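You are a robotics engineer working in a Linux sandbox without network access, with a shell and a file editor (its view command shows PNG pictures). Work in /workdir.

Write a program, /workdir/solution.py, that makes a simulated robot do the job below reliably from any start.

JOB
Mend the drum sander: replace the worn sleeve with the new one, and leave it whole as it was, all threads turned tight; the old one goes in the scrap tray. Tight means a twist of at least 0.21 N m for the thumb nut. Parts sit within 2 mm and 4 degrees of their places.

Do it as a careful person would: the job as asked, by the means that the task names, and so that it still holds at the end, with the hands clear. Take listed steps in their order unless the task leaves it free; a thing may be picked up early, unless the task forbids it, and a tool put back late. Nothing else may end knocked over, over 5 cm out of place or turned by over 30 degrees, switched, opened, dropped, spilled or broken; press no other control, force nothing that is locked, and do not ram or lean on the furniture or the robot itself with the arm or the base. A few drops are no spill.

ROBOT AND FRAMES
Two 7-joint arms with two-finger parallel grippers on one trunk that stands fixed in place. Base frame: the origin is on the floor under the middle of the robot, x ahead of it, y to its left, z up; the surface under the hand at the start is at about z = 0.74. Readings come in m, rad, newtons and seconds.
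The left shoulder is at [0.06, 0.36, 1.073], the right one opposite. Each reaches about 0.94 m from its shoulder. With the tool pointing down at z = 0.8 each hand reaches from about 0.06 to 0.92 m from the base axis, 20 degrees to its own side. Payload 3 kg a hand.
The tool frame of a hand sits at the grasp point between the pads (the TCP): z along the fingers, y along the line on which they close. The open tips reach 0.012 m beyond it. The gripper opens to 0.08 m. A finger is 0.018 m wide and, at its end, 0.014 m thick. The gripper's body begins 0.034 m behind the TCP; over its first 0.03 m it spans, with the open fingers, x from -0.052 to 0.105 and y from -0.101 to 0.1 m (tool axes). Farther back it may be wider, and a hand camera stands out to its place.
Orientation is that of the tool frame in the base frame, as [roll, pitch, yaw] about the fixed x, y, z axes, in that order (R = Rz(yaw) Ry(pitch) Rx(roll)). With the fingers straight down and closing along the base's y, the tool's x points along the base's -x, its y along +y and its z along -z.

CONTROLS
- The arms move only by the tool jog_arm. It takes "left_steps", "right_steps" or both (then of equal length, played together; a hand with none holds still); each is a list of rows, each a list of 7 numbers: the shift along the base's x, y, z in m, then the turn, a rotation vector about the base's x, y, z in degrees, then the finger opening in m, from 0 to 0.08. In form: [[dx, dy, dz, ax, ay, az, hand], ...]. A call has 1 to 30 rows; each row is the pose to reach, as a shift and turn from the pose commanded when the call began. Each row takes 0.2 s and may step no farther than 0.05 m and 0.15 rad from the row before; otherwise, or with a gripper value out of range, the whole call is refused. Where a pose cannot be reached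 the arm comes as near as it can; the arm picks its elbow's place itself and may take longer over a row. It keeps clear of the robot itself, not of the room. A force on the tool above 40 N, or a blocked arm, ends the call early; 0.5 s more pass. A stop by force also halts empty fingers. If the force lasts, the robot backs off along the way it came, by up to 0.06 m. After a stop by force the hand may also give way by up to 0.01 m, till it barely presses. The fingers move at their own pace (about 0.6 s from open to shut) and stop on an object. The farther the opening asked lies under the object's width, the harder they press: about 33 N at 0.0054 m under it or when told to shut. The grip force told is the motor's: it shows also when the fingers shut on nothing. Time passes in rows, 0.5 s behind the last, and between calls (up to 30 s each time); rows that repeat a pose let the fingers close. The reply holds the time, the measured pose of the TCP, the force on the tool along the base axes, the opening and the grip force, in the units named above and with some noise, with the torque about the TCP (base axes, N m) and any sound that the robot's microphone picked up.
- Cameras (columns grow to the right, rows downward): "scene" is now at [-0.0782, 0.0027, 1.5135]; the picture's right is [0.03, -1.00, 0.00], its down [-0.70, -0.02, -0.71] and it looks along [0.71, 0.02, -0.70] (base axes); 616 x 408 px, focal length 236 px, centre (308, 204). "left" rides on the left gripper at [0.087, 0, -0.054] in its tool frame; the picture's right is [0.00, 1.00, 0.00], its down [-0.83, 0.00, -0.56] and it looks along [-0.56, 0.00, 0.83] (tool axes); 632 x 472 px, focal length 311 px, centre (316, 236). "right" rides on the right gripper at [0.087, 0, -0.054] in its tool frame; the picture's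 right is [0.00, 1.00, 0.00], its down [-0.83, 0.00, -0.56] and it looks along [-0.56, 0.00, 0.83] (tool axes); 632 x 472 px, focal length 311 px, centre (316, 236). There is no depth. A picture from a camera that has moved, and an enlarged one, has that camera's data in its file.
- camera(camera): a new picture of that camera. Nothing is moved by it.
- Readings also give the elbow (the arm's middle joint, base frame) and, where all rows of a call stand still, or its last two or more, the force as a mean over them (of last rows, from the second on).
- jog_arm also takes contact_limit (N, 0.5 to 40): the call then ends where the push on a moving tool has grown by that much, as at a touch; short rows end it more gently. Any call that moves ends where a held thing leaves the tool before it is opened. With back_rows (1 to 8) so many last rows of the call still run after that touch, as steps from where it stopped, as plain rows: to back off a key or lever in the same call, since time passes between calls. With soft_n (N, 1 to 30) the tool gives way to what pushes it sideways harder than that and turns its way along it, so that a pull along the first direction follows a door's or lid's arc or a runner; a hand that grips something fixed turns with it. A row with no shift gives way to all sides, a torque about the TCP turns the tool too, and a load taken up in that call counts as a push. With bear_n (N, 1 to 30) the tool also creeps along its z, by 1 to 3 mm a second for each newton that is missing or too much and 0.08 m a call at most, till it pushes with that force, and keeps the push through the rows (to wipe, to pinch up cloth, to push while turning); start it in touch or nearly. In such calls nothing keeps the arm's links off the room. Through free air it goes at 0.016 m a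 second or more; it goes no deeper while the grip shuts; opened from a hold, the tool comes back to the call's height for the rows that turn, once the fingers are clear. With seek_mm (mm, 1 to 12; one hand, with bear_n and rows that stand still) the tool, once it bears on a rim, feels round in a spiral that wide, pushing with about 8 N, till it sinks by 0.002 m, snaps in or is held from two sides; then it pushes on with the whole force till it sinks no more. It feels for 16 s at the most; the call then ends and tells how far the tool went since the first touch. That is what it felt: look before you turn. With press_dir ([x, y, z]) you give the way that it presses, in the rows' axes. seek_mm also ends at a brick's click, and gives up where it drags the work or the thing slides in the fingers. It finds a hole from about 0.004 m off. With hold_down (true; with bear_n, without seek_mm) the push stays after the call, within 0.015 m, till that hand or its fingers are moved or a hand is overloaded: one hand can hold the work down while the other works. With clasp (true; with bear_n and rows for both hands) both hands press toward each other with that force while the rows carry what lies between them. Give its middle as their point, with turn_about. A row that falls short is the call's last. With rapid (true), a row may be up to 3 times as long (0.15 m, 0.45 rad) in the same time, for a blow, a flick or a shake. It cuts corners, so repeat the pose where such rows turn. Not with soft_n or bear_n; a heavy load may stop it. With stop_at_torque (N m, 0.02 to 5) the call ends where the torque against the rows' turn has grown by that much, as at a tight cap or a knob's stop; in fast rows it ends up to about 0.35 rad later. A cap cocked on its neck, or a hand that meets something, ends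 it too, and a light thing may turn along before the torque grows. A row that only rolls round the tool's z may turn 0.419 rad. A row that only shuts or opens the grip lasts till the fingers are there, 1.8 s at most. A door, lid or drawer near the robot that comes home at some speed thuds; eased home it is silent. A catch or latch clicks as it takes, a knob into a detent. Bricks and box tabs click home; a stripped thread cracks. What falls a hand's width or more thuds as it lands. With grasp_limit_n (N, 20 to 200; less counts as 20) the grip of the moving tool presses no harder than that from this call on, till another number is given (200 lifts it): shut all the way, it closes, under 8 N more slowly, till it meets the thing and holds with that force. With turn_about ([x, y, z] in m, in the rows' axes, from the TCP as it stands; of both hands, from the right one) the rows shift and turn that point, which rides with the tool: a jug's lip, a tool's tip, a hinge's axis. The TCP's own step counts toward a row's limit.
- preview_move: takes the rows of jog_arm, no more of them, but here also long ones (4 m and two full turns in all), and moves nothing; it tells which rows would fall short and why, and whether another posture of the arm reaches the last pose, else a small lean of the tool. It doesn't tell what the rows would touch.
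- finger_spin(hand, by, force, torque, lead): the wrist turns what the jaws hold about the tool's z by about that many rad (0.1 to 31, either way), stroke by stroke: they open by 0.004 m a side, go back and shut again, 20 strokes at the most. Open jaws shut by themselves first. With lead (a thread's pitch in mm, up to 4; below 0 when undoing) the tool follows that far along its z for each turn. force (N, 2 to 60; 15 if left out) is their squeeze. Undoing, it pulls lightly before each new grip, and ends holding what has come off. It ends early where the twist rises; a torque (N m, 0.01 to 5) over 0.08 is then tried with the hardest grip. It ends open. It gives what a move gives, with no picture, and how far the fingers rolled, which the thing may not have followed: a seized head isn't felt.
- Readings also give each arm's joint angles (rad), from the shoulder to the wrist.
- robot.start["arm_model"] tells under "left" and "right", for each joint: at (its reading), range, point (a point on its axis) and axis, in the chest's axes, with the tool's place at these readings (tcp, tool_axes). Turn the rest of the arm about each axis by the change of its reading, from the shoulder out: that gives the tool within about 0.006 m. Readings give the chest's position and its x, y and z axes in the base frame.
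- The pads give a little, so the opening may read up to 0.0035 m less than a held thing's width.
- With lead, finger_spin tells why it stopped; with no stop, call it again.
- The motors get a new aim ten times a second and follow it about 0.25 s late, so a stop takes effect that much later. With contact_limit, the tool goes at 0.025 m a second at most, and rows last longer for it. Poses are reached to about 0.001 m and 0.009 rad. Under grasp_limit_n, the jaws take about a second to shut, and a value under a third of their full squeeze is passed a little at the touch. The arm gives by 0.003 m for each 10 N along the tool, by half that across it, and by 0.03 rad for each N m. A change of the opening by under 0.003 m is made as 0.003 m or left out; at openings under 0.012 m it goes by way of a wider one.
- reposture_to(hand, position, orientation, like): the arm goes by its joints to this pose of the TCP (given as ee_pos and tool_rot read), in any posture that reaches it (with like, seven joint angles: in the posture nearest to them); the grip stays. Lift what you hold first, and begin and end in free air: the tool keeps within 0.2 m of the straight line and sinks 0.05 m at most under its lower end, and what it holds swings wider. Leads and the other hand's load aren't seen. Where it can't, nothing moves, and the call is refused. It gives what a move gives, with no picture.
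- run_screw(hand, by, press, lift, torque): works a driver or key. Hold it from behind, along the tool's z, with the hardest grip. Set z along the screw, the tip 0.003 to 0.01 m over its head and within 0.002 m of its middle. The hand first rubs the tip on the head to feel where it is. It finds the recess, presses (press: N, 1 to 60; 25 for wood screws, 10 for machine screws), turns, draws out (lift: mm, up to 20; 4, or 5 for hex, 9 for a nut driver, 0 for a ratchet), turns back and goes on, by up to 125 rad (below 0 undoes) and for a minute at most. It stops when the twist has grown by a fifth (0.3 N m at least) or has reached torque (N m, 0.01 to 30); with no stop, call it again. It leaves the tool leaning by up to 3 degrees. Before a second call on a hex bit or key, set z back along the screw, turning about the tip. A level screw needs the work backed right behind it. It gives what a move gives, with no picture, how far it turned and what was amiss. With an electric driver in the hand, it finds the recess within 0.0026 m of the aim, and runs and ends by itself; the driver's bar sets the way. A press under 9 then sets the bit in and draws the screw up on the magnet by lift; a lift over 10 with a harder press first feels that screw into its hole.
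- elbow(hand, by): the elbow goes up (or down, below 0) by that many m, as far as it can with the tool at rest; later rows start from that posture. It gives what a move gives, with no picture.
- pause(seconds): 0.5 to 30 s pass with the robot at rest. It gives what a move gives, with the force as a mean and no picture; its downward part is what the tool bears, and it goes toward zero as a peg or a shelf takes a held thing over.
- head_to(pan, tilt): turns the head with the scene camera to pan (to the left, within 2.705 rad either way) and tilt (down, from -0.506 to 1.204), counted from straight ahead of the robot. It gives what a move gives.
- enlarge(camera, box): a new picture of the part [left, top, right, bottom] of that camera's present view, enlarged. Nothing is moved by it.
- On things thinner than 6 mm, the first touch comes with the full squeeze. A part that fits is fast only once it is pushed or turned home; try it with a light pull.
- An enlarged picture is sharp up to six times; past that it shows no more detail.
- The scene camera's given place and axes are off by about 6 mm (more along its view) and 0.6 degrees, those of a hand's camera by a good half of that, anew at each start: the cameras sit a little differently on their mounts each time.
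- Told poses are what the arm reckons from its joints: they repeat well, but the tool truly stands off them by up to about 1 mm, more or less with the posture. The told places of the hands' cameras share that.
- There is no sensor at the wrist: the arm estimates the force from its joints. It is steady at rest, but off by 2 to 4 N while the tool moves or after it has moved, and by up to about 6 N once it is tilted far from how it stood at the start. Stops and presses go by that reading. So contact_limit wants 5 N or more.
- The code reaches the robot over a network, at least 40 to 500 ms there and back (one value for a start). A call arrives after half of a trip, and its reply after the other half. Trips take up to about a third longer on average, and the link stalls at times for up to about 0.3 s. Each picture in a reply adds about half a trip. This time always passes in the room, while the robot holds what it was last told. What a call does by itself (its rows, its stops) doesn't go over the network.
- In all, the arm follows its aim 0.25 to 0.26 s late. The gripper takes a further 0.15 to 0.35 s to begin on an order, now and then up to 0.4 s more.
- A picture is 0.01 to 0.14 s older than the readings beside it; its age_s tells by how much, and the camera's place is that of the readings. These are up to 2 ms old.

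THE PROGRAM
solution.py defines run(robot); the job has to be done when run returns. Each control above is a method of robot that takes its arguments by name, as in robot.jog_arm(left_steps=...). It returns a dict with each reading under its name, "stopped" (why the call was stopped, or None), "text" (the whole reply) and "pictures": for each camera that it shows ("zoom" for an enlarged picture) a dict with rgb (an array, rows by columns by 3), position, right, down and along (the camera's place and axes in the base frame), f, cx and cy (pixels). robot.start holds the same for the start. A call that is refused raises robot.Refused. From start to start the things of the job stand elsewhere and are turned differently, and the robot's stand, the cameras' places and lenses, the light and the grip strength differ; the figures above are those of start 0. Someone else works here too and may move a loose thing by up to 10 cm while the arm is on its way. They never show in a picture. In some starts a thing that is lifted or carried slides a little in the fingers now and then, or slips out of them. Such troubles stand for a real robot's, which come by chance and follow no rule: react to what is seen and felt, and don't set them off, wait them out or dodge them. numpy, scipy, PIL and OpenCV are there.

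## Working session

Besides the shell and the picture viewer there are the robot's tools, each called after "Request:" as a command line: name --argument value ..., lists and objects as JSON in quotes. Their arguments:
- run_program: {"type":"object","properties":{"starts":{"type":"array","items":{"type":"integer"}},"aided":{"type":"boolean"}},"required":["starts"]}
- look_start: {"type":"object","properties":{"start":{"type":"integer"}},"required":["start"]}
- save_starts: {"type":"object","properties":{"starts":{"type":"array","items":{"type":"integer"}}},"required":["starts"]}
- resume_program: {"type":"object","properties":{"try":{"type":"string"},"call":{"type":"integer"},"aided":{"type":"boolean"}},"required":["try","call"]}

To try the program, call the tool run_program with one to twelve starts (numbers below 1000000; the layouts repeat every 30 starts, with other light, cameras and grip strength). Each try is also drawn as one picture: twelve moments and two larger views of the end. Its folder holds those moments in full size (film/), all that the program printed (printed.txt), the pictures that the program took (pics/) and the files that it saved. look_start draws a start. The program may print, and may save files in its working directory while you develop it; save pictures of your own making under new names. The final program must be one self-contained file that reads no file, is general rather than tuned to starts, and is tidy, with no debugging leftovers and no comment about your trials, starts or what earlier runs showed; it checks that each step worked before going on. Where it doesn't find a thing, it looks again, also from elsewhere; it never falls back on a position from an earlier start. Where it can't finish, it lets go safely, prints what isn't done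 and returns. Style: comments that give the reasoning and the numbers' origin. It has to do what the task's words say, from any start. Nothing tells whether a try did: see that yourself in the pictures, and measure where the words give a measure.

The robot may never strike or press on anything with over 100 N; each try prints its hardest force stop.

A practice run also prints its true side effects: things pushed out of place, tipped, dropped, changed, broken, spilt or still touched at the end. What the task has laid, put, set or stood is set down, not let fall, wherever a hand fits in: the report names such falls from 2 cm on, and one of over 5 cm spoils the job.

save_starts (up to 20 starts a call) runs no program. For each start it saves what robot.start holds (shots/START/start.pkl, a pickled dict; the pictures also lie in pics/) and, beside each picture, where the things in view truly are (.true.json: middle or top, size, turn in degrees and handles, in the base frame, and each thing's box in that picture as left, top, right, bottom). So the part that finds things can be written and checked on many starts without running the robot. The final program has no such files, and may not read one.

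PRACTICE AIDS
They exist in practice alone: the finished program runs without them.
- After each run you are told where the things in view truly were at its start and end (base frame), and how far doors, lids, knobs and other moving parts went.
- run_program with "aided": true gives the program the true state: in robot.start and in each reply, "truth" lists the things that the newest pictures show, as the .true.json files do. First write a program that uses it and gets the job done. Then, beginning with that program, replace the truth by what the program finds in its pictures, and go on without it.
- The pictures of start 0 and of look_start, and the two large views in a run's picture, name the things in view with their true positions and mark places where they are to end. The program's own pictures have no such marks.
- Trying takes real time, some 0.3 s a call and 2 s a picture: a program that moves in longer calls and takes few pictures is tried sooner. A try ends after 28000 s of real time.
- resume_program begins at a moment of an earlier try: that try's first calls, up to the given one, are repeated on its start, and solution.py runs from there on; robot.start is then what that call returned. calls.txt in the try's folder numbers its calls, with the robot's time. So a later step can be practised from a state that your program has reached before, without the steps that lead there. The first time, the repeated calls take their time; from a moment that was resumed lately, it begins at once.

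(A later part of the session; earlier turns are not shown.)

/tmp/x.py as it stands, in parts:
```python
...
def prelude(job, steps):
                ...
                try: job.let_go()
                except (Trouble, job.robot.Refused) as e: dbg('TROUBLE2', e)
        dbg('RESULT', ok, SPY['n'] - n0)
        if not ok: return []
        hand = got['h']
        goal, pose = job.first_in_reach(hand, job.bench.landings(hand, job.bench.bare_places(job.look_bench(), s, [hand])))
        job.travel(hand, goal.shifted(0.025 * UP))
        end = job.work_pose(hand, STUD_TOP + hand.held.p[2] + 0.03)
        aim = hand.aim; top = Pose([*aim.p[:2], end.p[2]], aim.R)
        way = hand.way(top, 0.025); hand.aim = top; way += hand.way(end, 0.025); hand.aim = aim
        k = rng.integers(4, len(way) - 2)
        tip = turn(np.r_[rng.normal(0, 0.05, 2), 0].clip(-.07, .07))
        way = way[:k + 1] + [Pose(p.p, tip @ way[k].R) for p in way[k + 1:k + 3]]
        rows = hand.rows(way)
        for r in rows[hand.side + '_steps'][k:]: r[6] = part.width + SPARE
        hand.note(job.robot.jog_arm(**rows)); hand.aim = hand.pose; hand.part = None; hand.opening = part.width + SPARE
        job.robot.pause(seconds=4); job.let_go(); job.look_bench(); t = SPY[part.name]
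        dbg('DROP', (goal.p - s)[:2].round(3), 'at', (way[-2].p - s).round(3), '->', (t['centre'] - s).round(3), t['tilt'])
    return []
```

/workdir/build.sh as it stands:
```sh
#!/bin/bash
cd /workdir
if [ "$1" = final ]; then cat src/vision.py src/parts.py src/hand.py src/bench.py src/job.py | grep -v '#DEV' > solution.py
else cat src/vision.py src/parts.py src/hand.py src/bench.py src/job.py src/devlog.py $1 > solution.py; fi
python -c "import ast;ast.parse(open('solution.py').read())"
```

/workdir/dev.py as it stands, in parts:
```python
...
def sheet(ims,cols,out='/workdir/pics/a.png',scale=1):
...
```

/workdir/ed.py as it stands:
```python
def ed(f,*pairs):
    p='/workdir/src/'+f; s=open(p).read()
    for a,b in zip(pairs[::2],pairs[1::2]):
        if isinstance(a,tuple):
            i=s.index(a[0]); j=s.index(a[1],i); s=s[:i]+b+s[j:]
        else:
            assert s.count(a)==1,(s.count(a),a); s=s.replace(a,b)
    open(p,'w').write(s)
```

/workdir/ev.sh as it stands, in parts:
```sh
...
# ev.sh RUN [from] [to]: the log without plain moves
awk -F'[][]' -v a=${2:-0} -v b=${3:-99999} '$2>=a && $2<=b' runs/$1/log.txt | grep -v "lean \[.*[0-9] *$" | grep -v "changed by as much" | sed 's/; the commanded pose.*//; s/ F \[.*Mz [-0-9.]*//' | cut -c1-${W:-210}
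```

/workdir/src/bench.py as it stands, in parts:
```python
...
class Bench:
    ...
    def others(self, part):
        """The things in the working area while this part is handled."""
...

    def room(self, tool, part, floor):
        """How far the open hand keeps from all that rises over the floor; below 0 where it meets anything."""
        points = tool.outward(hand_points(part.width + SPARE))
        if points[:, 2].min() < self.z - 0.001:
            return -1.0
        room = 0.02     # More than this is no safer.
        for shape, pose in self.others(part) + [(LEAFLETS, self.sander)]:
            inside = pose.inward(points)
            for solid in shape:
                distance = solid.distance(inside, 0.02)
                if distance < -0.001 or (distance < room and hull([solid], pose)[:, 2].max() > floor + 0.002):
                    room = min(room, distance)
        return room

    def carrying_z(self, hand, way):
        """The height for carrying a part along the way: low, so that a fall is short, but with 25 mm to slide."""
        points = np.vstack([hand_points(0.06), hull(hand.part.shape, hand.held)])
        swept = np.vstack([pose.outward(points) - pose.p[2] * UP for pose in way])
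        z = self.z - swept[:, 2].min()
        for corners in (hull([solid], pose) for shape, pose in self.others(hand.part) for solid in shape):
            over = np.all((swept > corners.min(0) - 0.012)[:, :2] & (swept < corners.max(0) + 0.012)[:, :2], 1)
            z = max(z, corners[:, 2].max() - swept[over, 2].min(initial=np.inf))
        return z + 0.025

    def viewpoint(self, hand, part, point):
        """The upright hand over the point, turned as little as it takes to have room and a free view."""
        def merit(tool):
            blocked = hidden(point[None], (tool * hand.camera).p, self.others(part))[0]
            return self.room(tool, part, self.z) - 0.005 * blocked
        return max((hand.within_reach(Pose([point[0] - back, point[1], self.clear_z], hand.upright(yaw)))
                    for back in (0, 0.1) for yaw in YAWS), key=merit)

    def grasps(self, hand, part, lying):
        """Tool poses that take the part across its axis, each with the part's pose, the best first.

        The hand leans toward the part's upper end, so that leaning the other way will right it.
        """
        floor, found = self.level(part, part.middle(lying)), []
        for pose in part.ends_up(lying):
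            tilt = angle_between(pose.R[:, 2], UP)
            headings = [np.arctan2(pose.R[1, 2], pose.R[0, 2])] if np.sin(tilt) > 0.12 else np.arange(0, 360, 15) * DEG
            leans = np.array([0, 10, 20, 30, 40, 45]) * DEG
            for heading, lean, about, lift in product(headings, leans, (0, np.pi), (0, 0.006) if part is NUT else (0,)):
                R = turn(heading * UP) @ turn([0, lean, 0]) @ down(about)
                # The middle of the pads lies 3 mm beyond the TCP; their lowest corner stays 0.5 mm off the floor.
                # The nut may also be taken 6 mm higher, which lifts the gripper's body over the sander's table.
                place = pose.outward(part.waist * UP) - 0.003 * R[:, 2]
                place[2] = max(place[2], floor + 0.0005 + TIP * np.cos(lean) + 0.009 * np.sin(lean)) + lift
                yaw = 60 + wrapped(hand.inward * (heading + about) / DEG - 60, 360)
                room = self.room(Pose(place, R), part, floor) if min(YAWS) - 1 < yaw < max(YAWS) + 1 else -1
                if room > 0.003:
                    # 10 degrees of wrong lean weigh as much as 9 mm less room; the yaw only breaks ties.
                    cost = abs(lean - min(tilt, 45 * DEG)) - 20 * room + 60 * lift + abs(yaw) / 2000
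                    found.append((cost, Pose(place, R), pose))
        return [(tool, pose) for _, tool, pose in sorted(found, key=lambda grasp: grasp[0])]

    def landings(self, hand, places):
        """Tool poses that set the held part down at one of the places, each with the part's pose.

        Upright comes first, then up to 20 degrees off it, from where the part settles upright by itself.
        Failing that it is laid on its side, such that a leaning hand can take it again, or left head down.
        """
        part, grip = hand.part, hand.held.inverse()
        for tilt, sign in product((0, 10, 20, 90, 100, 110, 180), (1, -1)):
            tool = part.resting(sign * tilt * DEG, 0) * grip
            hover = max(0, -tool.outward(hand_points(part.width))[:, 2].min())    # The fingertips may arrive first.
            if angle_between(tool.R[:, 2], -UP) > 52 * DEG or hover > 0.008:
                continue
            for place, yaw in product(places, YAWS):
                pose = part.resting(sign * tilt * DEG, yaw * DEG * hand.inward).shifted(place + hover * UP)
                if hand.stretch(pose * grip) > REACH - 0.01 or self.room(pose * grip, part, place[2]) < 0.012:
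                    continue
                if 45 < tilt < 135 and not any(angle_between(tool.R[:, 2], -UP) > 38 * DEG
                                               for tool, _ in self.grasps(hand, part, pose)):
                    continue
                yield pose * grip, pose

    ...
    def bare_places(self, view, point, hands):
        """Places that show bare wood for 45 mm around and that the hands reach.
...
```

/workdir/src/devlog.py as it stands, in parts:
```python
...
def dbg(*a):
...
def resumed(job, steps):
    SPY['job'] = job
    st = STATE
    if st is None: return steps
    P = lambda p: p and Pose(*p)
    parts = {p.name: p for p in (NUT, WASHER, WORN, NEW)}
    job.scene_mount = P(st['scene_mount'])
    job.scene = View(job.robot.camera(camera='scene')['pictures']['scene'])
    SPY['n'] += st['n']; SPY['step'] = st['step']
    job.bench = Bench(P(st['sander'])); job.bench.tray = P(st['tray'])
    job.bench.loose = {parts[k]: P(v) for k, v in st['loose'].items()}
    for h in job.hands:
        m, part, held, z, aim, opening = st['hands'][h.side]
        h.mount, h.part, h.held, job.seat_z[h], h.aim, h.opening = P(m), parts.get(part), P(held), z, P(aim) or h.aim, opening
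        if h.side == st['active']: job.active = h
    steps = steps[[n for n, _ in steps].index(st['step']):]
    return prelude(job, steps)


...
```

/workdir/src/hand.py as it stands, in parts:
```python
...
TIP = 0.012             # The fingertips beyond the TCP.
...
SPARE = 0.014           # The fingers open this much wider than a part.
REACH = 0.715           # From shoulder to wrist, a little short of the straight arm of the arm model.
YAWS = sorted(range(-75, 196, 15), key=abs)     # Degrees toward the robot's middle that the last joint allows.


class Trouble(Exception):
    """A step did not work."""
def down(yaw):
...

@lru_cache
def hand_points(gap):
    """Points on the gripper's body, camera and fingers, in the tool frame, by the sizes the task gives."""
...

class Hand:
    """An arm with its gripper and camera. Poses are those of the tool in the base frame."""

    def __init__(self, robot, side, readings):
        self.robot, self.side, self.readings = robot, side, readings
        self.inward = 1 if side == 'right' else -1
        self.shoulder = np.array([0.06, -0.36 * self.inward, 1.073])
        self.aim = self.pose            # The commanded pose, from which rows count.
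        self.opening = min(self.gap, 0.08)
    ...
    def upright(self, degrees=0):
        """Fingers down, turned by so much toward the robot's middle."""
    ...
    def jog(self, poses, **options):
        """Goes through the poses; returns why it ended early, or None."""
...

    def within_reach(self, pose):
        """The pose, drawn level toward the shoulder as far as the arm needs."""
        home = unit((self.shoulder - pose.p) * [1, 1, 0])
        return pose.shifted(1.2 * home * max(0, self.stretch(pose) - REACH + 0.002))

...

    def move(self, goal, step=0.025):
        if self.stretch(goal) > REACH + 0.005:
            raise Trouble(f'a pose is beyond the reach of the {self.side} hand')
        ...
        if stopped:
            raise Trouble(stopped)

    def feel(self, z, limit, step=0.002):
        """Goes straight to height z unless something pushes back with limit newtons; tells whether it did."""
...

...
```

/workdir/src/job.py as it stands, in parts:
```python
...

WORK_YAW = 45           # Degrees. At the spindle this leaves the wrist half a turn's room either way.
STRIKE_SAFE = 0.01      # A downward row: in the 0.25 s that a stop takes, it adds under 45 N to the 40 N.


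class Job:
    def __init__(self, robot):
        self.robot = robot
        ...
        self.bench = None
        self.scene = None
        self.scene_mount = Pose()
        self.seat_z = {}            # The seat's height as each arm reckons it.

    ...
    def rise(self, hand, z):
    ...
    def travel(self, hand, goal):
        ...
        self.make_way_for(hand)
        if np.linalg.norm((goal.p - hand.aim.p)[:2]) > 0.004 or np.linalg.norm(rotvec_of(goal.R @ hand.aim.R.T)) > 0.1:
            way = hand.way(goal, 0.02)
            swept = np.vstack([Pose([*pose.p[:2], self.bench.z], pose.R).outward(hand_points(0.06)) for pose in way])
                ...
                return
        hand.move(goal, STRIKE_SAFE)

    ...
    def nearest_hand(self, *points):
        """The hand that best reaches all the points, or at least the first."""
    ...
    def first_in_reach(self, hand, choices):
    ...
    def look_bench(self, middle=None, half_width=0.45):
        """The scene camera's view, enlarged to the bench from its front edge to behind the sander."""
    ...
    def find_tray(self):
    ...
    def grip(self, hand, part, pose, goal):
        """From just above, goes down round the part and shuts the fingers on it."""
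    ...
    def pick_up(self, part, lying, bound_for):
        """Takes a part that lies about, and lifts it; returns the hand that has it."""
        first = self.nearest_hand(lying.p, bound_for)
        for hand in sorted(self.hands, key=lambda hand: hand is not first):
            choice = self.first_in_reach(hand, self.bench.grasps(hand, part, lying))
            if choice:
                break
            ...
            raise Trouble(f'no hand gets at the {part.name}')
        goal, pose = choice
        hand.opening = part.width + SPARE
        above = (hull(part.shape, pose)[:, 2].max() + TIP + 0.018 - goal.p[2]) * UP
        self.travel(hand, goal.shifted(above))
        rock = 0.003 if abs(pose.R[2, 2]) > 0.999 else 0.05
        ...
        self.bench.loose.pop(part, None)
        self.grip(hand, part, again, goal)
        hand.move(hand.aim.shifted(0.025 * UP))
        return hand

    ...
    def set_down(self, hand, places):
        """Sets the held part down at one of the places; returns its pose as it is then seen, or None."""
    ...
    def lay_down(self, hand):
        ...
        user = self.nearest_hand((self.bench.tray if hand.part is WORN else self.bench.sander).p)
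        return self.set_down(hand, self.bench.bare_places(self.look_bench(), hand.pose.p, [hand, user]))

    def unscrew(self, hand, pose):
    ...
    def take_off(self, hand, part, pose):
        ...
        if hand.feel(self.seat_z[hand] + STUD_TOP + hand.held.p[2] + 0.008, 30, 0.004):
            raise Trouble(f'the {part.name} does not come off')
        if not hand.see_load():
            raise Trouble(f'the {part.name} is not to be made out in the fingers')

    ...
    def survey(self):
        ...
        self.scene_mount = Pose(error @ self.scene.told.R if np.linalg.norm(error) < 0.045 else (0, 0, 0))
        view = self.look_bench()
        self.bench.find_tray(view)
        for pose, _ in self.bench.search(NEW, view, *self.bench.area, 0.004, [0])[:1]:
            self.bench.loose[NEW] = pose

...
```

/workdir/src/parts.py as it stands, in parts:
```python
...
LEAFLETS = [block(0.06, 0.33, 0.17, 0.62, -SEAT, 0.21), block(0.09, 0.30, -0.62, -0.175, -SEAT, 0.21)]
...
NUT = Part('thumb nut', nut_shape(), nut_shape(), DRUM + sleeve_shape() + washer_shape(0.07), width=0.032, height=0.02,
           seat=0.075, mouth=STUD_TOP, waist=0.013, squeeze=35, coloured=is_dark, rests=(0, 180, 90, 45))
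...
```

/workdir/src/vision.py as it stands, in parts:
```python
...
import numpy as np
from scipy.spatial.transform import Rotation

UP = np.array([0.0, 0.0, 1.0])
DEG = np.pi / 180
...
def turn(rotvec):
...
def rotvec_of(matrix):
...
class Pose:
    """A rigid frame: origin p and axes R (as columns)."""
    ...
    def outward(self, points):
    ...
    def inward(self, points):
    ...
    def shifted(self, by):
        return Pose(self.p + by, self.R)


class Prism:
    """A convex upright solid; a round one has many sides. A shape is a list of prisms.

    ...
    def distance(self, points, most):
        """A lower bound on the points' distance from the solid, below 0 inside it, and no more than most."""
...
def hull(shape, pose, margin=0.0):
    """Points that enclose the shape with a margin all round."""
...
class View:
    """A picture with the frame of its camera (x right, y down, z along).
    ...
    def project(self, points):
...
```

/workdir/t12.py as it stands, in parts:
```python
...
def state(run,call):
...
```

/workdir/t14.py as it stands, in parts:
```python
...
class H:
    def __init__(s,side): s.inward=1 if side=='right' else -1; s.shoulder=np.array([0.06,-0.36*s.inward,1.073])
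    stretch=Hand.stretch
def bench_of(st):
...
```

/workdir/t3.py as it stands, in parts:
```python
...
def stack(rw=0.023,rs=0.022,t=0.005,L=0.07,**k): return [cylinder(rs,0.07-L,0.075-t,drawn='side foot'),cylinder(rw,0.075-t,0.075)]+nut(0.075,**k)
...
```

```bash
cd /workdir && grep -E "search|see_load" runs/022_start5/log.txt | cut -c1-170; sed 's/; the commanded pose.*//' runs/022_start5/log.txt | awk -F'[][]' '$2>=420' | cut -c1-190
```

```text
[298] search thumb nut [([0.614, 0.032, 0.802], 0, 0.86), ([0.624, 0.419, 0.754], 43, 0.79), ([0.619, 0.032, 0.802], 180, 0.65)] truth [0.614, 0.032, 0.802] tilt 0 err [-
[300] search thumb nut [([0.614, 0.032, 0.802], 0, 0.87), ([0.621, 0.057, 0.807], 91, 0.54), ([0.62, 0.03, 0.806], 44, 0.49)] truth [0.614, 0.032, 0.802] tilt 0 err [ 0.1
[313] see_load thumb nut [-0.0104  0.0002  0.0155] [38.1671  0.0459] 0.34 truth [0.614, 0.032, 0.827] tilt 0 err [ 1.2 -0.1  3.1]
[314] see_load thumb nut [-0.0186  0.0002  0.0115] [52.5155  0.0812] 0.46 truth [0.614, 0.032, 0.827] tilt 0 err [-2.7 -2.3 -0.6]
[320] see_load thumb nut [-0.0137  0.0005  0.0159] [40.2347  0.0454] 0.78 truth [0.604, -0.124, 0.775] tilt 0 err [ 0.4 -0.8  0.2]
[327] search thumb nut [([0.604, -0.125, 0.75], 0, 0.91), ([0.61, -0.125, 0.754], 40, 0.61), ([0.604, -0.12, 0.756], 88, 0.39)] truth [0.604, -0.125, 0.75] tilt 0 err [ 0
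[340] see_load thumb nut [ 0.0002 -0.0001  0.0166] [-0.2314  0.3779] 0.95 truth [0.604, -0.125, 0.775] tilt 0 err [-0.1 -0.5 -0.1]
[349] search thumb nut [([0.637, -0.025, 0.802], 0, 0.94), ([0.638, -0.024, 0.804], 48, 0.94), ([0.637, -0.025, 0.808], 89, 0.82)] truth [0.637, -0.024, 0.802] tilt 0 err
[352] search thumb nut [([0.637, -0.024, 0.802], 0, 0.93), ([0.643, -0.025, 0.806], 43, 0.55), ([0.639, -0.024, 0.802], 180, 0.42)] truth [0.637, -0.024, 0.802] tilt 0 er
[364] see_load thumb nut [0.0072 0.0001 0.0139] [-28.6797  -0.2335] 0.91 truth [0.637, -0.024, 0.827] tilt 0 err [-0.1 -0.4  0.3]
[369] see_load thumb nut [0.0067 0.0002 0.0138] [-28.5008  -0.1903] 0.96 truth [0.57, -0.219, 0.776] tilt 10 err [-0.4 -0.3  0.2]
[375] search thumb nut [([0.568, -0.22, 0.75], 0, 0.92), ([0.573, -0.22, 0.754], 39, 0.47), ([0.564, -0.225, 0.755], 91, 0.31)] truth [0.568, -0.22, 0.75] tilt 0 err [-0.
[388] see_load thumb nut [-0.0002  0.0003  0.0152] [0.1943 0.033 ] 0.96 truth [0.567, -0.22, 0.775] tilt 0 err [0.3 0.5 0.7]
[398] search thumb nut [([0.416, -0.34, 0.75], 0, 0.93), ([0.42, -0.343, 0.75], 180, 0.91), ([0.59, 0.046, 0.802], 0, 0.63)] truth [0.44, -0.332, 0.755] tilt 160 err [-23
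[400] search thumb nut [([0.427, -0.338, 0.75], 180, 0.95), ([0.425, -0.338, 0.75], 0, 0.61), ([0.416, -0.319, 0.756], 88, 0.4)] truth [0.44, -0.332, 0.755] tilt 160 err 
[411] see_load thumb nut [ 0.0051  0.0001 -0.0023] [-40.4494  -0.1987] 0.78 truth [0.426, -0.337, 0.776] tilt 180 err [ 0.4 -0.8  0.3]
[417] see_load thumb nut [ 0.005   0.     -0.0018] [-41.412   -0.4577] 0.86 truth [0.595, -0.201, 0.782] tilt 110 err [0.1 0.2 0.9]
[423] search thumb nut [([0.591, -0.207, 0.755], 90, 0.93), ([0.599, -0.207, 0.754], 43, 0.43), ([0.58, -0.201, 0.754], 46, 0.41)] truth [0.59, -0.206, 0.755] tilt 90 err
[429] search thumb nut [([0.591, -0.207, 0.756], 90, 0.92), ([0.59, -0.221, 0.755], 91, 0.47), ([0.599, -0.207, 0.753], 46, 0.42)] truth [0.59, -0.206, 0.755] tilt 90 err
[420] 1024 r move<set_down<lay_down [0.5905, -0.2007, 0.8027] lean [  0.1 -25. ] yaw 0 F [-0.1, 0.5, -3.3] Mz -0.13 gap 0.046 0.0 
[421] 1026 r move<rise<travel [0.5909, -0.2011, 0.967] lean [  0. -25.] yaw 0 F [0.8, 0.5, -2.1] Mz -0.19 gap 0.046 0.0 
[422] 1028 r move<travel<look_closer [0.594, -0.2007, 0.9676] lean [-0.1 -0.3] yaw 0 F [0.6, 1.1, -0.4] Mz -0.11 gap 0.046 0.1 
[423] search thumb nut [([0.591, -0.207, 0.755], 90, 0.93), ([0.599, -0.207, 0.754], 43, 0.43), ([0.58, -0.201, 0.754], 46, 0.41)] truth [0.59, -0.206, 0.755] tilt 90 err [ 0.7 -1.3  0.4]
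[425] 1033 r move<travel<pick_up [0.5951, -0.2079, 0.967] lean [-0.6 44.9] yaw 1 F [0.1, -0.3, -0.3] Mz -0.01 gap 0.046 0.1 
[426] 1036 r move<travel<pick_up [0.6009, -0.2058, 0.876] lean [-0.4 43.7] yaw 1 F [1.0, -1.3, 0.6] Mz 0.07 gap 0.046 0.0 ['the right wrist leant on something, up to 42 N', 'hardest press of
[426] TROUBLE stopped in row 12 (right hand): the arm was blocked (hand on something outside)
[427] 1038 r move<rise<let_go [0.6013, -0.2065, 0.9681] lean [-0.3 43.6] yaw 1 F [2.0, -0.7, -0.4] Mz -0.03 gap 0.046 0.1 ['hardest press of base, trunk or arm so far: 41 N', 'stops so far: 
[428] 1041 r move<travel<look_closer [0.5913, -0.2079, 0.9678] lean [-0.  -0.1] yaw -0 F [2.0, 1.6, -0.2] Mz -0.13 gap 0.046 0.0 ['hardest press of base, trunk or arm so far: 41 N', 'stops s
[429] search thumb nut [([0.591, -0.207, 0.756], 90, 0.92), ([0.59, -0.221, 0.755], 91, 0.47), ([0.599, -0.207, 0.753], 46, 0.42)] truth [0.59, -0.206, 0.755] tilt 90 err [ 0.8 -1.3  0.5]
[431] 1045 r move<travel<pick_up [0.5964, -0.2079, 0.9669] lean [-0.4 45. ] yaw 1 F [1.6, -1.1, -0.4] Mz 0.02 gap 0.046 0.1 ['hardest press of base, trunk or arm so far: 41 N', 'stops so far
[432] 1048 r move<travel<pick_up [0.5994, -0.2076, 0.8754] lean [-0.4 44.5] yaw 1 F [0.3, 0.0, -0.2] Mz 0.06 gap 0.046 0.1 ['the right wrist leant on something, up to 18 N', 'hardest press o
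[432] TROUBLE stopped in row 11 (right hand): the arm was blocked (hand on something outside)
[433] 1050 r move<rise<let_go [0.5988, -0.2081, 0.9681] lean [-0.3 44.5] yaw 1 F [2.1, -1.3, 1.2] Mz -0.17 gap 0.046 0.0 ['the right wrist leant on something, up to 9 N', 'hardest press of b
[433] RESULT False 36
```

View /workdir/runs/022_start5/film.png

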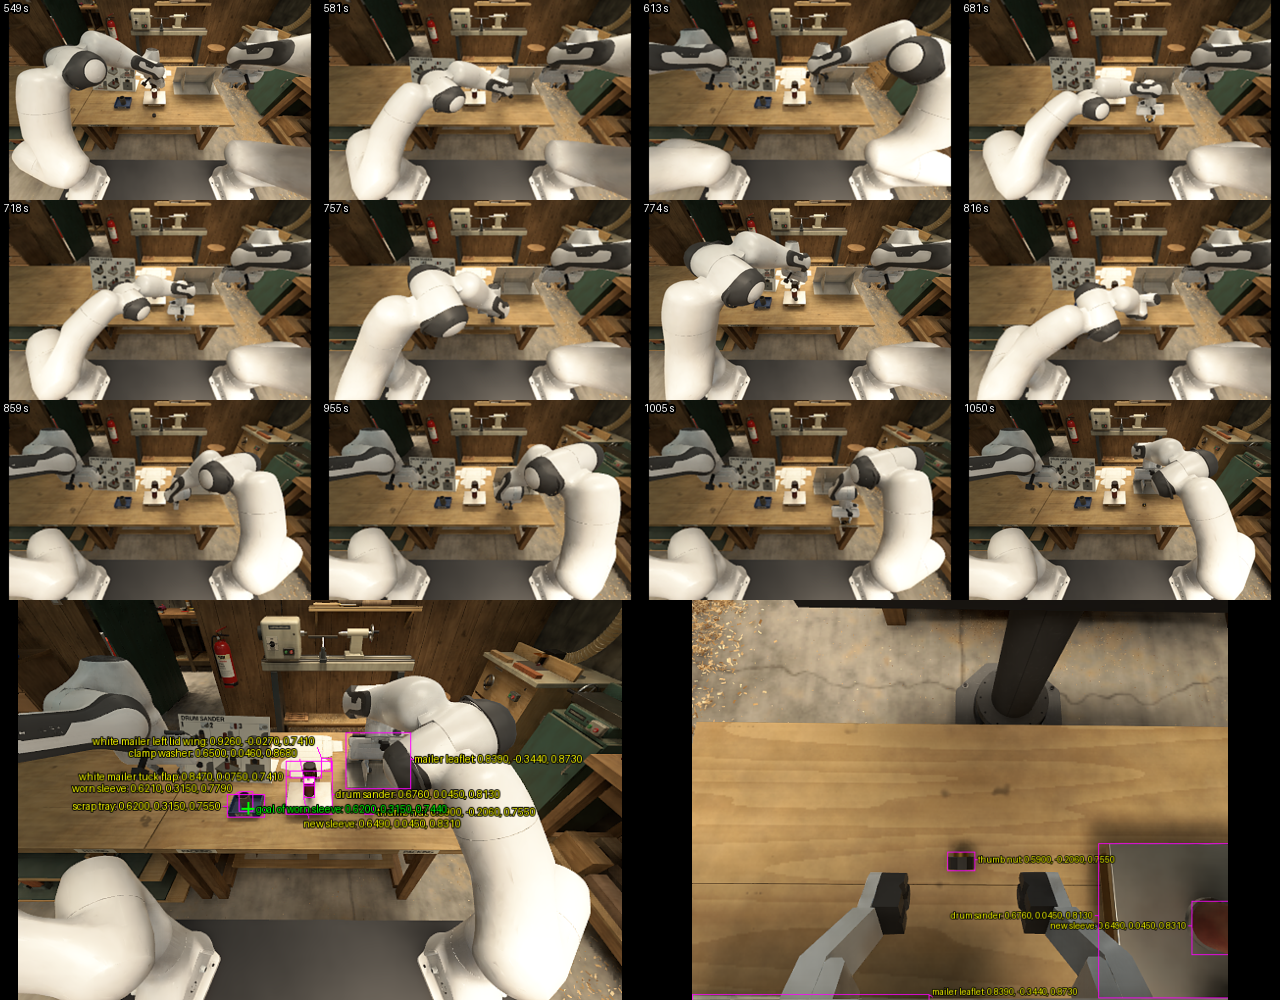

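```bash
cd /workdir && python - <<'E'
from ed import ed
ed('hand.py',
"YAWS = sorted(range(-75, 196, 15), key=abs)     # Degrees toward the robot's middle that the last joint allows.\n",
"""STRIKE_SAFE = 0.01      # A downward row: in the 0.25 s that a stop takes, it adds under 45 N to the 40 N.
# Turns toward the robot's middle, in degrees: what the last joint allows, and about the middle of that.
WORK_YAW = 45
YAWS = sorted(range(-75, 196, 15), key=lambda yaw: abs(yaw - WORK_YAW))
""",
("@lru_cache\ndef hand_points","class Hand:"),
'''def on_boxes(boxes, spacing):
    """Points on the faces of boxes, each given by its ranges in x, y and z."""
    points = []
    for box in boxes:
        lines = [np.linspace(a, b, int(abs(b - a) / spacing) + 2) for a, b in box]
        filled = np.stack(np.meshgrid(*lines), -1).reshape(-1, 3)
        points.append(filled[np.isclose(filled[:, :, None], box).any((1, 2))])
    return np.vstack(points)


@lru_cache
def gripper_points(gap):
    """The gripper's body, camera and fingers in the tool frame, by the sizes the task gives."""
    boxes = [((-0.052, 0.04), (-0.101, 0.101), (-0.11, -0.032)), ((0.04, 0.105), (-0.03, 0.03), (-0.11, -0.032))]
    for side in (-1, 1):
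        boxes += [((-0.009, 0.009), (side * gap / 2, side * (gap / 2 + 0.015)), (-0.005, TIP)),
                  ((-0.01, 0.01), (side * gap / 2, side * (gap / 2 + 0.03)), (-0.034, -0.012))]
    return on_boxes(boxes, 0.009)


# Boxes round the last three joints of the arm model, in the tool frame turned till x faces the shoulder.
WRIST_POINTS = on_boxes([((-0.06, 0.06), (-0.065, 0.065), (-0.3, -0.11)), ((0.03, 0.16), (-0.13, 0.13), (-0.3, -0.145))], 0.025)


''',
("    def within_reach(self, pose):","        \"\"\"The pose, drawn level"),
'''    def points(self, pose, gap):
        """Points on the gripper and the wrist when the tool is at this pose."""
        x, y, _ = pose.inward(self.shoulder)
        return pose.outward(np.vstack([gripper_points(gap), WRIST_POINTS @ turn(np.arctan2(y, x) * UP).T]))

    def within_reach(self, pose):
''',
("    def move(self, goal, step=0.025):","    def feel("),
'''    def follow(self, poses):
        if max(map(self.stretch, poses)) > REACH + 0.005:
            raise Trouble(f'a pose is beyond the reach of the {self.side} hand')
        stopped = self.jog(poses + poses[-1:])
        if stopped:
            raise Trouble(stopped)

    def move(self, goal, step=0.025):
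        self.follow(self.way(goal, step))

''')
ed('bench.py',
("    def room(self, tool, part, floor):","        if points[:, 2].min()"),
'''    def room(self, hand, tool, part, floor):
        """How far the open hand keeps from all that rises over the floor; below 0 where it meets anything."""
        points = hand.points(tool, part.width + SPARE)
''',
("    def carrying_z(self, hand, way):","    def viewpoint("),
'''    def passes_leaflets(self, hand, way):
        swept = np.vstack([hand.points(Pose([*pose.p[:2], self.z], pose.R), 0.06) for pose in way])
        return all(leaflet.distance(self.sander.inward(swept), 0.01) > 0.003 for leaflet in LEAFLETS)

    def low_way(self, hand, way):
        """The way, raised to pass 12 mm over all things but no higher, since a part that falls far rolls far."""
        way = [hand.aim] + way
        load = hull(hand.part.shape, hand.held, hand.part.height / 5)   # A long part can slide and still be held.
        solids = [hull([solid], pose, 0.012) for shape, pose in self.others(hand.part) for solid in shape]
        heights = []
        for pose in way:
            points = np.vstack([hand.points(pose, hand.part.width), pose.outward(load)])
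            floor = np.full(len(points), self.z + 0.012)
            for corners in solids:
                over = np.all((points > corners.min(0))[:, :2] & (points < corners.max(0))[:, :2], 1)
                floor[over] = floor[over].clip(min=corners[:, 2].max())
            heights.append(pose.p[2] + np.max(floor - points[:, 2]))
        # It is up one row early and down one row late, and does not dip in between.
        heights = maximum_filter1d(heights, 3)
        heights[[0, -1]] = np.maximum(heights[[0, -1]], [way[0].p[2], way[-1].p[2]])
        heights = np.minimum(np.maximum.accumulate(heights), np.maximum.accumulate(heights[::-1])[::-1])
        poses = [hand.aim]
        for pose, z in zip(way, heights):
            last = poses[-1]
            stair = last if z > last.p[2] else pose
            levels = np.linspace(last.p[2], z, int(abs(z - last.p[2]) / STRIKE_SAFE) + 2)[1:-1]
            poses += [Pose([*stair.p[:2], level], stair.R) for level in levels] + [Pose([*pose.p[:2], z], pose.R)]
        return poses[1:]

''',
"self.room(tool, part, self.z)","self.room(hand, tool, part, self.z)",
"self.room(Pose(place, R), part, floor)","self.room(hand, Pose(place, R), part, floor)",
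"abs(yaw) / 2000","abs(yaw - WORK_YAW) / 2000",
"tool.outward(hand_points(part.width))","hand.points(tool, part.width)",
"self.room(pose * grip, part, place[2])","self.room(hand, pose * grip, part, place[2])")
ed('vision.py',"from scipy.spatial","from scipy.ndimage import maximum_filter1d\nfrom scipy.spatial")
ed('job.py',
("WORK_YAW = 45 ","class Job:"),"",
("            way = hand.way(goal, 0.02)","        hand.move(goal, STRIKE_SAFE)"),
'''            way = hand.way(goal, 0.012)
            direct = self.bench.passes_leaflets(hand, way)
            if direct and hand.part:
                hand.follow(self.bench.low_way(hand, way))
            else:
                self.rise(hand, self.bench.clear_z)
                above = Pose([*goal.p[:2], max(goal.p[2], self.bench.clear_z)], goal.R)
                if not direct:      # Draw back from the leaflets first, and do the turning there.
                    x = self.bench.sander.p[0] - 0.08
                    hand.move(Pose([min(x, hand.aim.p[0]), *hand.aim.p[1:]], hand.aim.R))
                    hand.move(Pose([min(x, above.p[0]), *above.p[1:]], above.R))
                hand.move(above)
            if hand.aim.p[2] == goal.p[2]:
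                return
''',
"""        self.seat_z = {}  ""","""        self.failed_grasps = []
        self.seat_z = {}  """,
"""            choice = self.first_in_reach(hand, self.bench.grasps(hand, part, lying))
""","""            choice = self.first_in_reach(hand, sorted(self.bench.grasps(hand, part, lying), key=failures))
""",
"""        first = self.nearest_hand(lying.p, bound_for)
""","""        def failures(grasp):
            return sum(grasp[0].is_near(tool, 0.01, 20 * DEG) for tool in self.failed_grasps)
        first = self.nearest_hand(lying.p, bound_for)
""",
"""        goal, pose = choice
        hand.opening = part.width + SPARE
""","""        goal, pose = choice
        self.failed_grasps.append(goal)     # Till it has worked.
        hand.opening = part.width + SPARE
""",
"""        self.grip(hand, part, again, goal)
""","""        self.grip(hand, part, again, goal)
        self.failed_grasps.pop()
""",
"if np.linalg.norm((goal.p - hand.aim.p)[:2]) > 0.004 or np.linalg.norm(rotvec_of(goal.R @ hand.aim.R.T)) > 0.1:",
"if not hand.aim.is_near(Pose([*goal.p[:2], hand.aim.p[2]], goal.R), 0.004, 0.1):",
"if hand.aim.p[2] == goal.p[2]:","if hand.aim.is_near(goal, 0.001, 0.01):",
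"""            raise Trouble(f'the {part.name} does not come off')
""","""            raise Trouble(f'the {part.name} does not come off')
        hand.move(Pose(hand.aim.p, hand.upright(WORK_YAW)))
""")
ed('vision.py',"""        return Pose(self.p + by, self.R)
""","""        return Pose(self.p + by, self.R)

    def is_near(self, other, distance, angle):
        return np.linalg.norm(other.p - self.p) < distance and np.linalg.norm(rotvec_of(other.R @ self.R.T)) < angle
""")
s=open('/workdir/x_drop.py').read()
s=s.replace("""        aim = hand.aim; top = Pose([*aim.p[:2], end.p[2]], aim.R)
        way = hand.way(top, 0.025); hand.aim = top; way += hand.way(end, 0.025); hand.aim = aim
        k = rng.integers(4, len(way) - 2)
""","""        way = job.bench.low_way(hand, hand.way(end, 0.012))
        if i < 2: dbg('WAY', [tuple(int(v) for v in 1000 * (p.p - s)) for p in way], job.bench.passes_leaflets(hand, way))
        k = rng.integers(6, len(way) - 5)
        if k > 20: hand.follow(way[:k - 10]); way = way[k - 10:]; k = 10
""")
open('/workdir/x_drop.py','w').write(s)
E
sed -i 's/    stretch=Hand.stretch/    stretch=Hand.stretch; points=Hand.points/' t14.py
(echo "PART=NUT; SEED=3; COUNT=12"; cat x_drop.py) > /tmp/x.py; ./res.sh 022_start5 423 /tmp/x.py
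```

```text
(no output)
```

Request:
resume_program --try "runs/022_start5" --call 423 --aided true

```text
start 5: the program ran to its end; ended at 1379 s after 166 calls; force stops 0; side effects: none; picture: runs/023_start5/film.png
truly, at the start (base frame, m): new sleeve middle [0.514, -0.158, 0.775], turned -62.0 degrees; clamp washer middle [0.65, 0.045, 0.868], turned -90.0 degrees; thumb nut middle [0.65, 0.045, 0.881], turned -90.0 degrees; worn sleeve middle [0.65, 0.045, 0.831], turned -90.0 degrees; scrap tray top [0.62, 0.315, 0.744], turned -90.0 degrees; mailer leaflet middle [0.833, -0.345, 0.873], turned 90.0 degrees; scrap tray middle [0.62, 0.315, 0.755], turned -90.0 degrees; drum sander middle [0.677, 0.045, 0.813], turned -90.0 degrees
truly, at the end (base frame, m): new sleeve middle [0.649, 0.045, 0.831], turned -101.0 degrees; clamp washer middle [0.65, 0.046, 0.868], turned -90.0 degrees; thumb nut middle [0.536, -0.091, 0.755], turned 89.0 degrees; worn sleeve middle [0.621, 0.315, 0.779], turned -45.0 degrees; scrap tray top [0.62, 0.315, 0.744], turned -90.0 degrees; drum sander middle [0.676, 0.045, 0.813], turned -90.0 degrees; white mailer tuck flap middle [0.847, 0.075, 0.741], turned to -0.0 degrees (shut 90.0, open 0.0); mailer leaflet middle [0.833, -0.345, 0.873], turned 90.0 degrees
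truly, parts that move: white mailer tuck flap turns from 90 (shut) to 0 (open) degrees: -0 at the start, -0 to -0 on the way, -0 at the end; white mailer lid turns from 90 (shut) to 0 (open) degrees: -0 at the start, -0 to -0 on the way, -0 at the end; white mailer left lid wing turns from 90 (shut) to 0 (open) degrees: 0 at the start, 0 to 0 on the way, 0 at the end; white mailer right lid wing turns from 90 (shut) to 0 (open) degrees: 0 at the start, 0 to 0 on the way, 0 at the end; white mailer back wall turns from 90 (shut) to 0 (open) degrees: -0 at the start, -0 to -0 on the way, -0 at the end; white mailer left back ear turns from 90 (shut) to 0 (open) degrees: 0 at the start, 0 to 0 on the way, 0 at the end; white mailer right back ear turns from 90 (shut) to 0 (open) degrees: 0 at the start, 0 to 0 on the way, 0 at the end
Done: the new sleeve is on, the thumb nut is tight, and the worn sleeve is in the scrap tray.
```

```bash
cd /workdir && grep -E "DROP|RESULT|TROUBLE|WAY" runs/023_start5/log.txt | cut -c1-700; grep -c preview runs/023_start5/log.txt
```

```text
[483] RESULT True 56
[486] WAY [(-130, -145, -14), (-125, -140, -14), (-121, -135, -14), (-116, -129, -14), (-116, -129, -6), (-116, -129, 2), (-116, -129, 10), (-111, -123, 18), (-105, -117, 28), (-98, -110, 29), (-98, -110, 38), (-92, -102, 48), (-84, -94, 49), (-84, -94, 57), (-77, -85, 65), (-69, -77, 66), (-61, -68, 73), (-61, -68, 81), (-61, -68, 89), (-53, -59, 97), (-53, -59, 103), (-45, -50, 108), (-37, -42, 114), (-31, -34, 114), (-24, -27, 124), (-18, -21, 124), (-13, -15, 124), (-8, -9, 124), (-4, -4, 125), (-4, -4, 131), (0, 0, 137)] True
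[491] DROP [-0.13  -0.145] at [-0.031 -0.035  0.114] -> [-0.001 -0.294 -0.041] 90
[555] TROUBLE there is no room to set the thumb nut down
[583] TROUBLE there is no room to set the thumb nut down
[589] RESULT False 98
0
```

```bash
cd /workdir && grep -E "search|see_load|shut<|release<|TROUBLE" runs/023_start5/log.txt | sed 's/ F \[.*//; s/), (.*)\] truth/ truth/' | cut -c1-150
```

```text
[429] search thumb nut [([0.591, -0.207, 0.756], 90, 0.95 truth [0.59, -0.206, 0.755] tilt 90 err [ 0.7 -1.1  0.6]
[438] 1053 r shut<grip<pick_up [0.5934, -0.2064, 0.7585] lean [-0.4 10. ] yaw 1
[440] see_load thumb nut [ 0.0123 -0.      0.0054] [-56.4328  -0.0194] 0.9 truth [0.591, -0.206, 0.78] tilt 90 err [-0.4 -0.7  0.4]
[444] see_load thumb nut [ 0.0124 -0.0004  0.0053] [-56.4425  -0.0538] 0.95 truth [0.509, -0.245, 0.78] tilt 90 err [-0.1 -0.7  0.6]
[446] 1066 r release<set_down<lay_down [0.5109, -0.2437, 0.7585] lean [-7.2  7.1] yaw 45
[450] search thumb nut [([0.509, -0.246, 0.755], 90, 0.93 truth [0.509, -0.246, 0.755] tilt 90 err [-0.2 -0.3  0.3]
[460] 1091 r shut<grip<pick_up [0.5121, -0.2424, 0.7571] lean [-28.   28.2] yaw 45
[462] see_load thumb nut [ 0.0105 -0.0002  0.0106] [-44.086    0.1976] 0.91 truth [0.508, -0.246, 0.78] tilt 90 err [0.7 0.2 0.8]
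[466] see_load thumb nut [ 0.0109 -0.0001  0.0106] [-44.172    0.3465] 0.91 truth [0.594, -0.089, 0.786] tilt 20 err [ 0.1 -0.9 -0.1]
[468] 1105 r release<set_down<lay_down [0.5947, -0.0895, 0.7614] lean [29.3 -7.7] yaw 75
[472] search thumb nut [([0.597, -0.089, 0.75], 0, 0.93 truth [0.596, -0.088, 0.75] tilt 0 err [ 0.8 -0.8  0.4]
[481] 1137 l shut<grip<pick_up [0.596, -0.088, 0.7567] lean [9.5 0.1] yaw -90
[483] see_load thumb nut [-0.0027  0.0001  0.0165] [ 9.5035 -0.0751] 0.94 truth [0.596, -0.088, 0.775] tilt 0 err [ 0.2 -0.3  0.6]
[492] search thumb nut [([0.651, -0.256, 0.75], 0, 0.86 truth [0.648, -0.249, 0.755] tilt 90 err [ 2.7 -7.  -4.9]
[495] search thumb nut [([0.648, -0.25, 0.755], 90, 0.9 truth [0.648, -0.249, 0.755] tilt 90 err [ 0.2 -1.   0.3]
[505] 1187 r shut<grip<pick_up [0.6508, -0.2497, 0.7582] lean [ 0.1 -0.1] yaw -17
[507] see_load thumb nut [ 0.0131 -0.0002  0.0028] [-57.2956  -0.1204] 0.91 truth [0.648, -0.249, 0.78] tilt 90 err [-0.2 -0.1  0.7]
[511] see_load thumb nut [0.0131 0.0002 0.0026] [-57.2958  -0.0314] 0.91 truth [0.57, -0.149, 0.78] tilt 90 err [-0.1 -0.4  0.6]
[513] 1200 r release<set_down<lay_down [0.5713, -0.1523, 0.7582] lean [-0.3 -0.1] yaw -60
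[517] search thumb nut [([0.57, -0.15, 0.754], 91, 0.79 truth [0.57, -0.15, 0.755] tilt 90 err [ 0.2 -0.2 -0.7]
[527] 1232 r shut<grip<pick_up [0.572, -0.1544, 0.7574] lean [26.  15.3] yaw -59
[529] see_load thumb nut [0.0115 0.0005 0.0094] [-49.4014  -0.5388] 0.91 truth [0.57, -0.149, 0.779] tilt 90 err [-0.2 -1.   1. ]
[534] see_load thumb nut [0.0115 0.0003 0.0099] [-49.5352  -0.5862] 0.91 truth [0.535, -0.09, 0.78] tilt 90 err [ 0.   0.1 -0.1]
[536] 1253 r release<set_down<lay_down [0.5297, -0.0896, 0.7579] lean [  0.2 -30.4] yaw -180
[540] search thumb nut [([0.535, -0.091, 0.756], 90, 0.96 truth [0.535, -0.09, 0.755] tilt 90 err [ 0.4 -1.   0.5]
[552] 1294 l shut<grip<pick_up [0.5301, -0.0905, 0.7577] lean [ -0.4 -45.4] yaw 179
[554] see_load thumb nut [0.0087 0.0002 0.0126] [-40.235    0.4999] 0.88 truth [0.535, -0.09, 0.78] tilt 90 err [-0.  -0.6  0.4]
[555] TROUBLE there is no room to set the thumb nut down
[560] 1305 l release<let_go<prelude [0.5305, -0.0906, 0.7575] lean [ -0.4 -45.4] yaw 179
[562] search thumb nut [([0.722, -0.162, 0.754], 44, 0.89 truth [0.535, -0.091, 0.755] tilt 90 err [187.  -70.6  -0.9]
[566] search thumb nut [([0.734, -0.187, 0.756], 56, 0.57 truth [0.535, -0.091, 0.755] tilt 90 err [199.2 -96.3   0.7]
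[569] search thumb nut [([0.535, -0.091, 0.755], 90, 0.94 truth [0.535, -0.091, 0.755] tilt 90 err [ 0.3 -0.1  0.4]
[580] 1365 l shut<grip<pick_up [0.5305, -0.0909, 0.758] lean [ -0.9 -44.9] yaw 179
[582] see_load thumb nut [0.0085 0.0002 0.0126] [-40.5475   0.0999] 0.87 truth [0.535, -0.091, 0.779] tilt 90 err [ 0.1 -0.   0.6]
[583] TROUBLE there is no room to set the thumb nut down
[588] 1376 l release<let_go<prelude [0.5306, -0.0913, 0.7579] lean [ -0.9 -44.9] yaw 179
```

```bash
cd /workdir && python - <<'E'
from ed import ed
ed('bench.py',
"def grasps(self, hand, part, lying):","def grasps(self, hand, part, lying, leans=(0, 10, 20, 30, 40, 45), least_room=0.003):",
"            leans = np.array([0, 10, 20, 30, 40, 45]) * DEG\n","            lifts = (0, 0.006) if part is NUT else (0,)\n",
"product(headings, leans, (0, np.pi), (0, 0.006) if part is NUT else (0,))","product(headings, np.radians(leans), (0, np.pi), lifts)",
"if room > 0.003:","if room > least_room:",
"# 10 degrees of wrong lean weigh as much as 9 mm less room","# 5 degrees of wrong lean weigh as much as 9 mm less room",
"- 20 * room + 60 * lift","- 10 * room + 30 * lift",
("        Upright comes first, then up to 20","        part, grip ="),
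'''        Upright comes first, then tilts from which the part settles upright by itself; by their sizes the
        sleeves topple at 32 degrees and the nut at 37. Failing that it is laid on its side, such that a
        leaning hand can take it again, or left head down.
        """
''',
"product((0, 10, 20, 90, 100, 110, 180), (1, -1))","product((0, 10, 20, 26, 90, 100, 110, 115, 180), (1, -1))",
("                if 45 < tilt < 135 and not any(","                    continue\n                yield"),
"                if 45 < tilt < 135 and not self.grasps(hand, part, pose, [45], 0.015):\n")
ed('job.py',
"""        self.scene = None
""","""        self.scene = self.open_view = None
""",
"""        view = self.look_bench()
        self.bench.find_tray(view)
""","""        view = self.open_view = self.look_bench()
        self.bench.find_tray(view)
""",
"""        return self.set_down(hand, self.bench.bare_places(self.look_bench(), hand.pose.p, [hand, user]))
""","""        places = self.bench.bare_places(self.look_bench(), hand.pose.p, [hand, user])
        if len(places) < 25:    # The arm hides the bench just now.
            places += self.bench.bare_places(self.open_view, hand.pose.p, [hand, user])
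        return self.set_down(hand, places)
""")
ed('devlog.py',"    steps = steps[[n","    job.open_view = job.look_bench()\n    steps = steps[[n")
E
./build.sh; cat > t16.py <<'E'
from t14 import *
ims=[]
for c in map(int,sys.argv[2:]):
    run=sys.argv[1]; p=pic(run,c)
    st=state(run,c-1); b=bench_of(st); v=View(p,Pose(*st['scene_mount']))
    pl=b.bare_places(v,np.array(st['hands'][st['active']][4][0]),[H(st['active']),H('left')]); im=v.rgb.astype(np.uint8).copy(); print(len(pl))
    for i,q in enumerate(v.project(np.array(pl).reshape(-1,3))): cv2.putText(im,str(i),(int(q[0])-4,int(q[1])+4),0,0.35,(0,255,0) if i>2 else (255,255,255))
    ims.append(im)
sheet(ims,2,scale=.8)
E
python t16.py 023_start5 441 508 530 555
```

```text
44
56
43
0
```

View /workdir/pics/a.png

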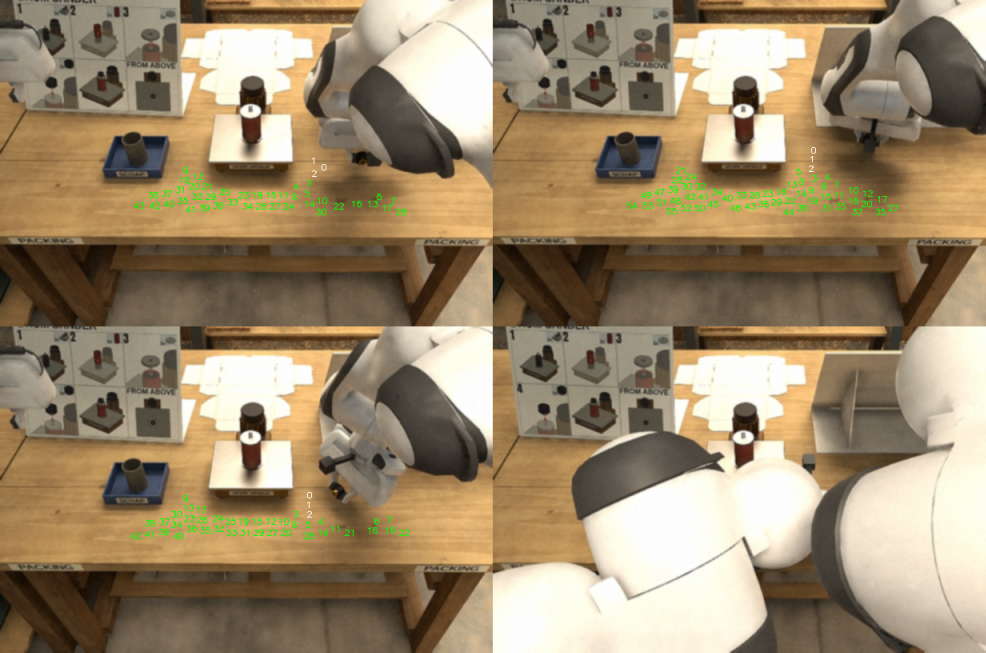

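```bash
cd /workdir && for r in runs/017* runs/018*; do s=${r##*start}; python - <<E
import json,glob
t=json.load(open(glob.glob('shots/$s/pics/*scene*.true.json')[0])); t=t if isinstance(t,list) else t['things']
print('$r',[(x['name'][:3],x['centre'][:2]) for x in t if x['name'] in('new sleeve','scrap tray') and 'centre' in x])
E
grep -E "(search|pick_up) new sleeve" $r/log.txt | sed -E 's/ (search|pick_up).*truth//; s/, 0.7.*//' | tr '\n' ' '; grep -E "\] tray" $r/log.txt | cut -c1-27| tr '\n' ' '; echo; done
```

```text
runs/017_start0 [('new', [0.597, -0.259]), ('scr', [0.62, 0.265])]
[41] [0.597, -0.259 [172] [0.597, -0.259 [175] [0.597, -0.259 [178] [0.597, -0.259 [41] tray [0.6185 0.2651 0. [146] tray [0.6185 0.2651 0 [162] tray [0.6201 0.2653 0 [171] tray [0.6198 0.2653 0 
runs/017_start21 [('new', [0.648, -0.146]), ('scr', [0.67, 0.365])]
[41] [0.648, -0.146 [128] [0.648, -0.146 [130] [0.648, -0.146 [134] [0.648, -0.146 [41] tray [0.6672 0.3678 0. [101] tray [0.6655 0.3674 0 [117] tray [0.6732 0.3664 0 [127] tray [0.6696 0.3663 0 
runs/018_start0 [('new', [0.597, -0.259]), ('scr', [0.62, 0.265])]
[41] [0.597, -0.259 [142] [0.597, -0.259 [145] [0.597, -0.259 [148] [0.597, -0.259 [41] tray [0.6185 0.265  0. [115] tray [0.6184 0.2651 0 [132] tray [0.6199 0.2654 0 [141] tray [0.6198 0.2654 0 
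runs/018_start1 [('new', [0.505, -0.29]), ('scr', [0.62, 0.265])]
[41] [0.505, -0.29 [41] tray [0.6169 0.2659 0. 
runs/018_start2 [('new', [0.569, -0.201]), ('scr', [0.67, 0.315])]
[42] [0.569, -0.201 [135] [0.569, -0.201 [138] [0.569, -0.201 [141] [0.569, -0.201 [42] tray [0.6682 0.3136 0. [109] tray [0.6687 0.3136 0 [125] tray [0.6708 0.3154 0 [134] tray [0.6705 0.3117 0 
runs/018_start3 [('new', [0.602, -0.228]), ('scr', [0.67, 0.215])]
[41] [0.602, -0.228 [135] [0.602, -0.228 [138] [0.602, -0.228 [142] [0.602, -0.228 [41] tray [0.6634 0.2171 0. [108] tray [0.6634 0.2172 0 [125] tray [0.6706 0.2146 0 [134] tray [0.6706 0.2147 0 
runs/018_start4 [('new', [0.592, -0.202]), ('scr', [0.67, 0.215])]
[41] [0.592, -0.202 [131] [0.592, -0.202 [134] [0.592, -0.202 [138] [0.592, -0.202 [41] tray [0.6704 0.2162 0. [106] tray [0.6695 0.2159 0 [121] tray [0.67   0.2151 0 [130] tray [0.6695 0.2151 0 
runs/018_start5 [('new', [0.514, -0.158]), ('scr', [0.62, 0.315])]
[41] [0.514, -0.158 [124] [0.514, -0.158 [126] [0.514, -0.158 [130] [0.514, -0.158 [41] tray [0.6187 0.319  0. [99] tray [0.6185 0.3188 0. [114] tray [0.6205 0.3147 0 [123] tray [0.6206 0.3149 0 
```

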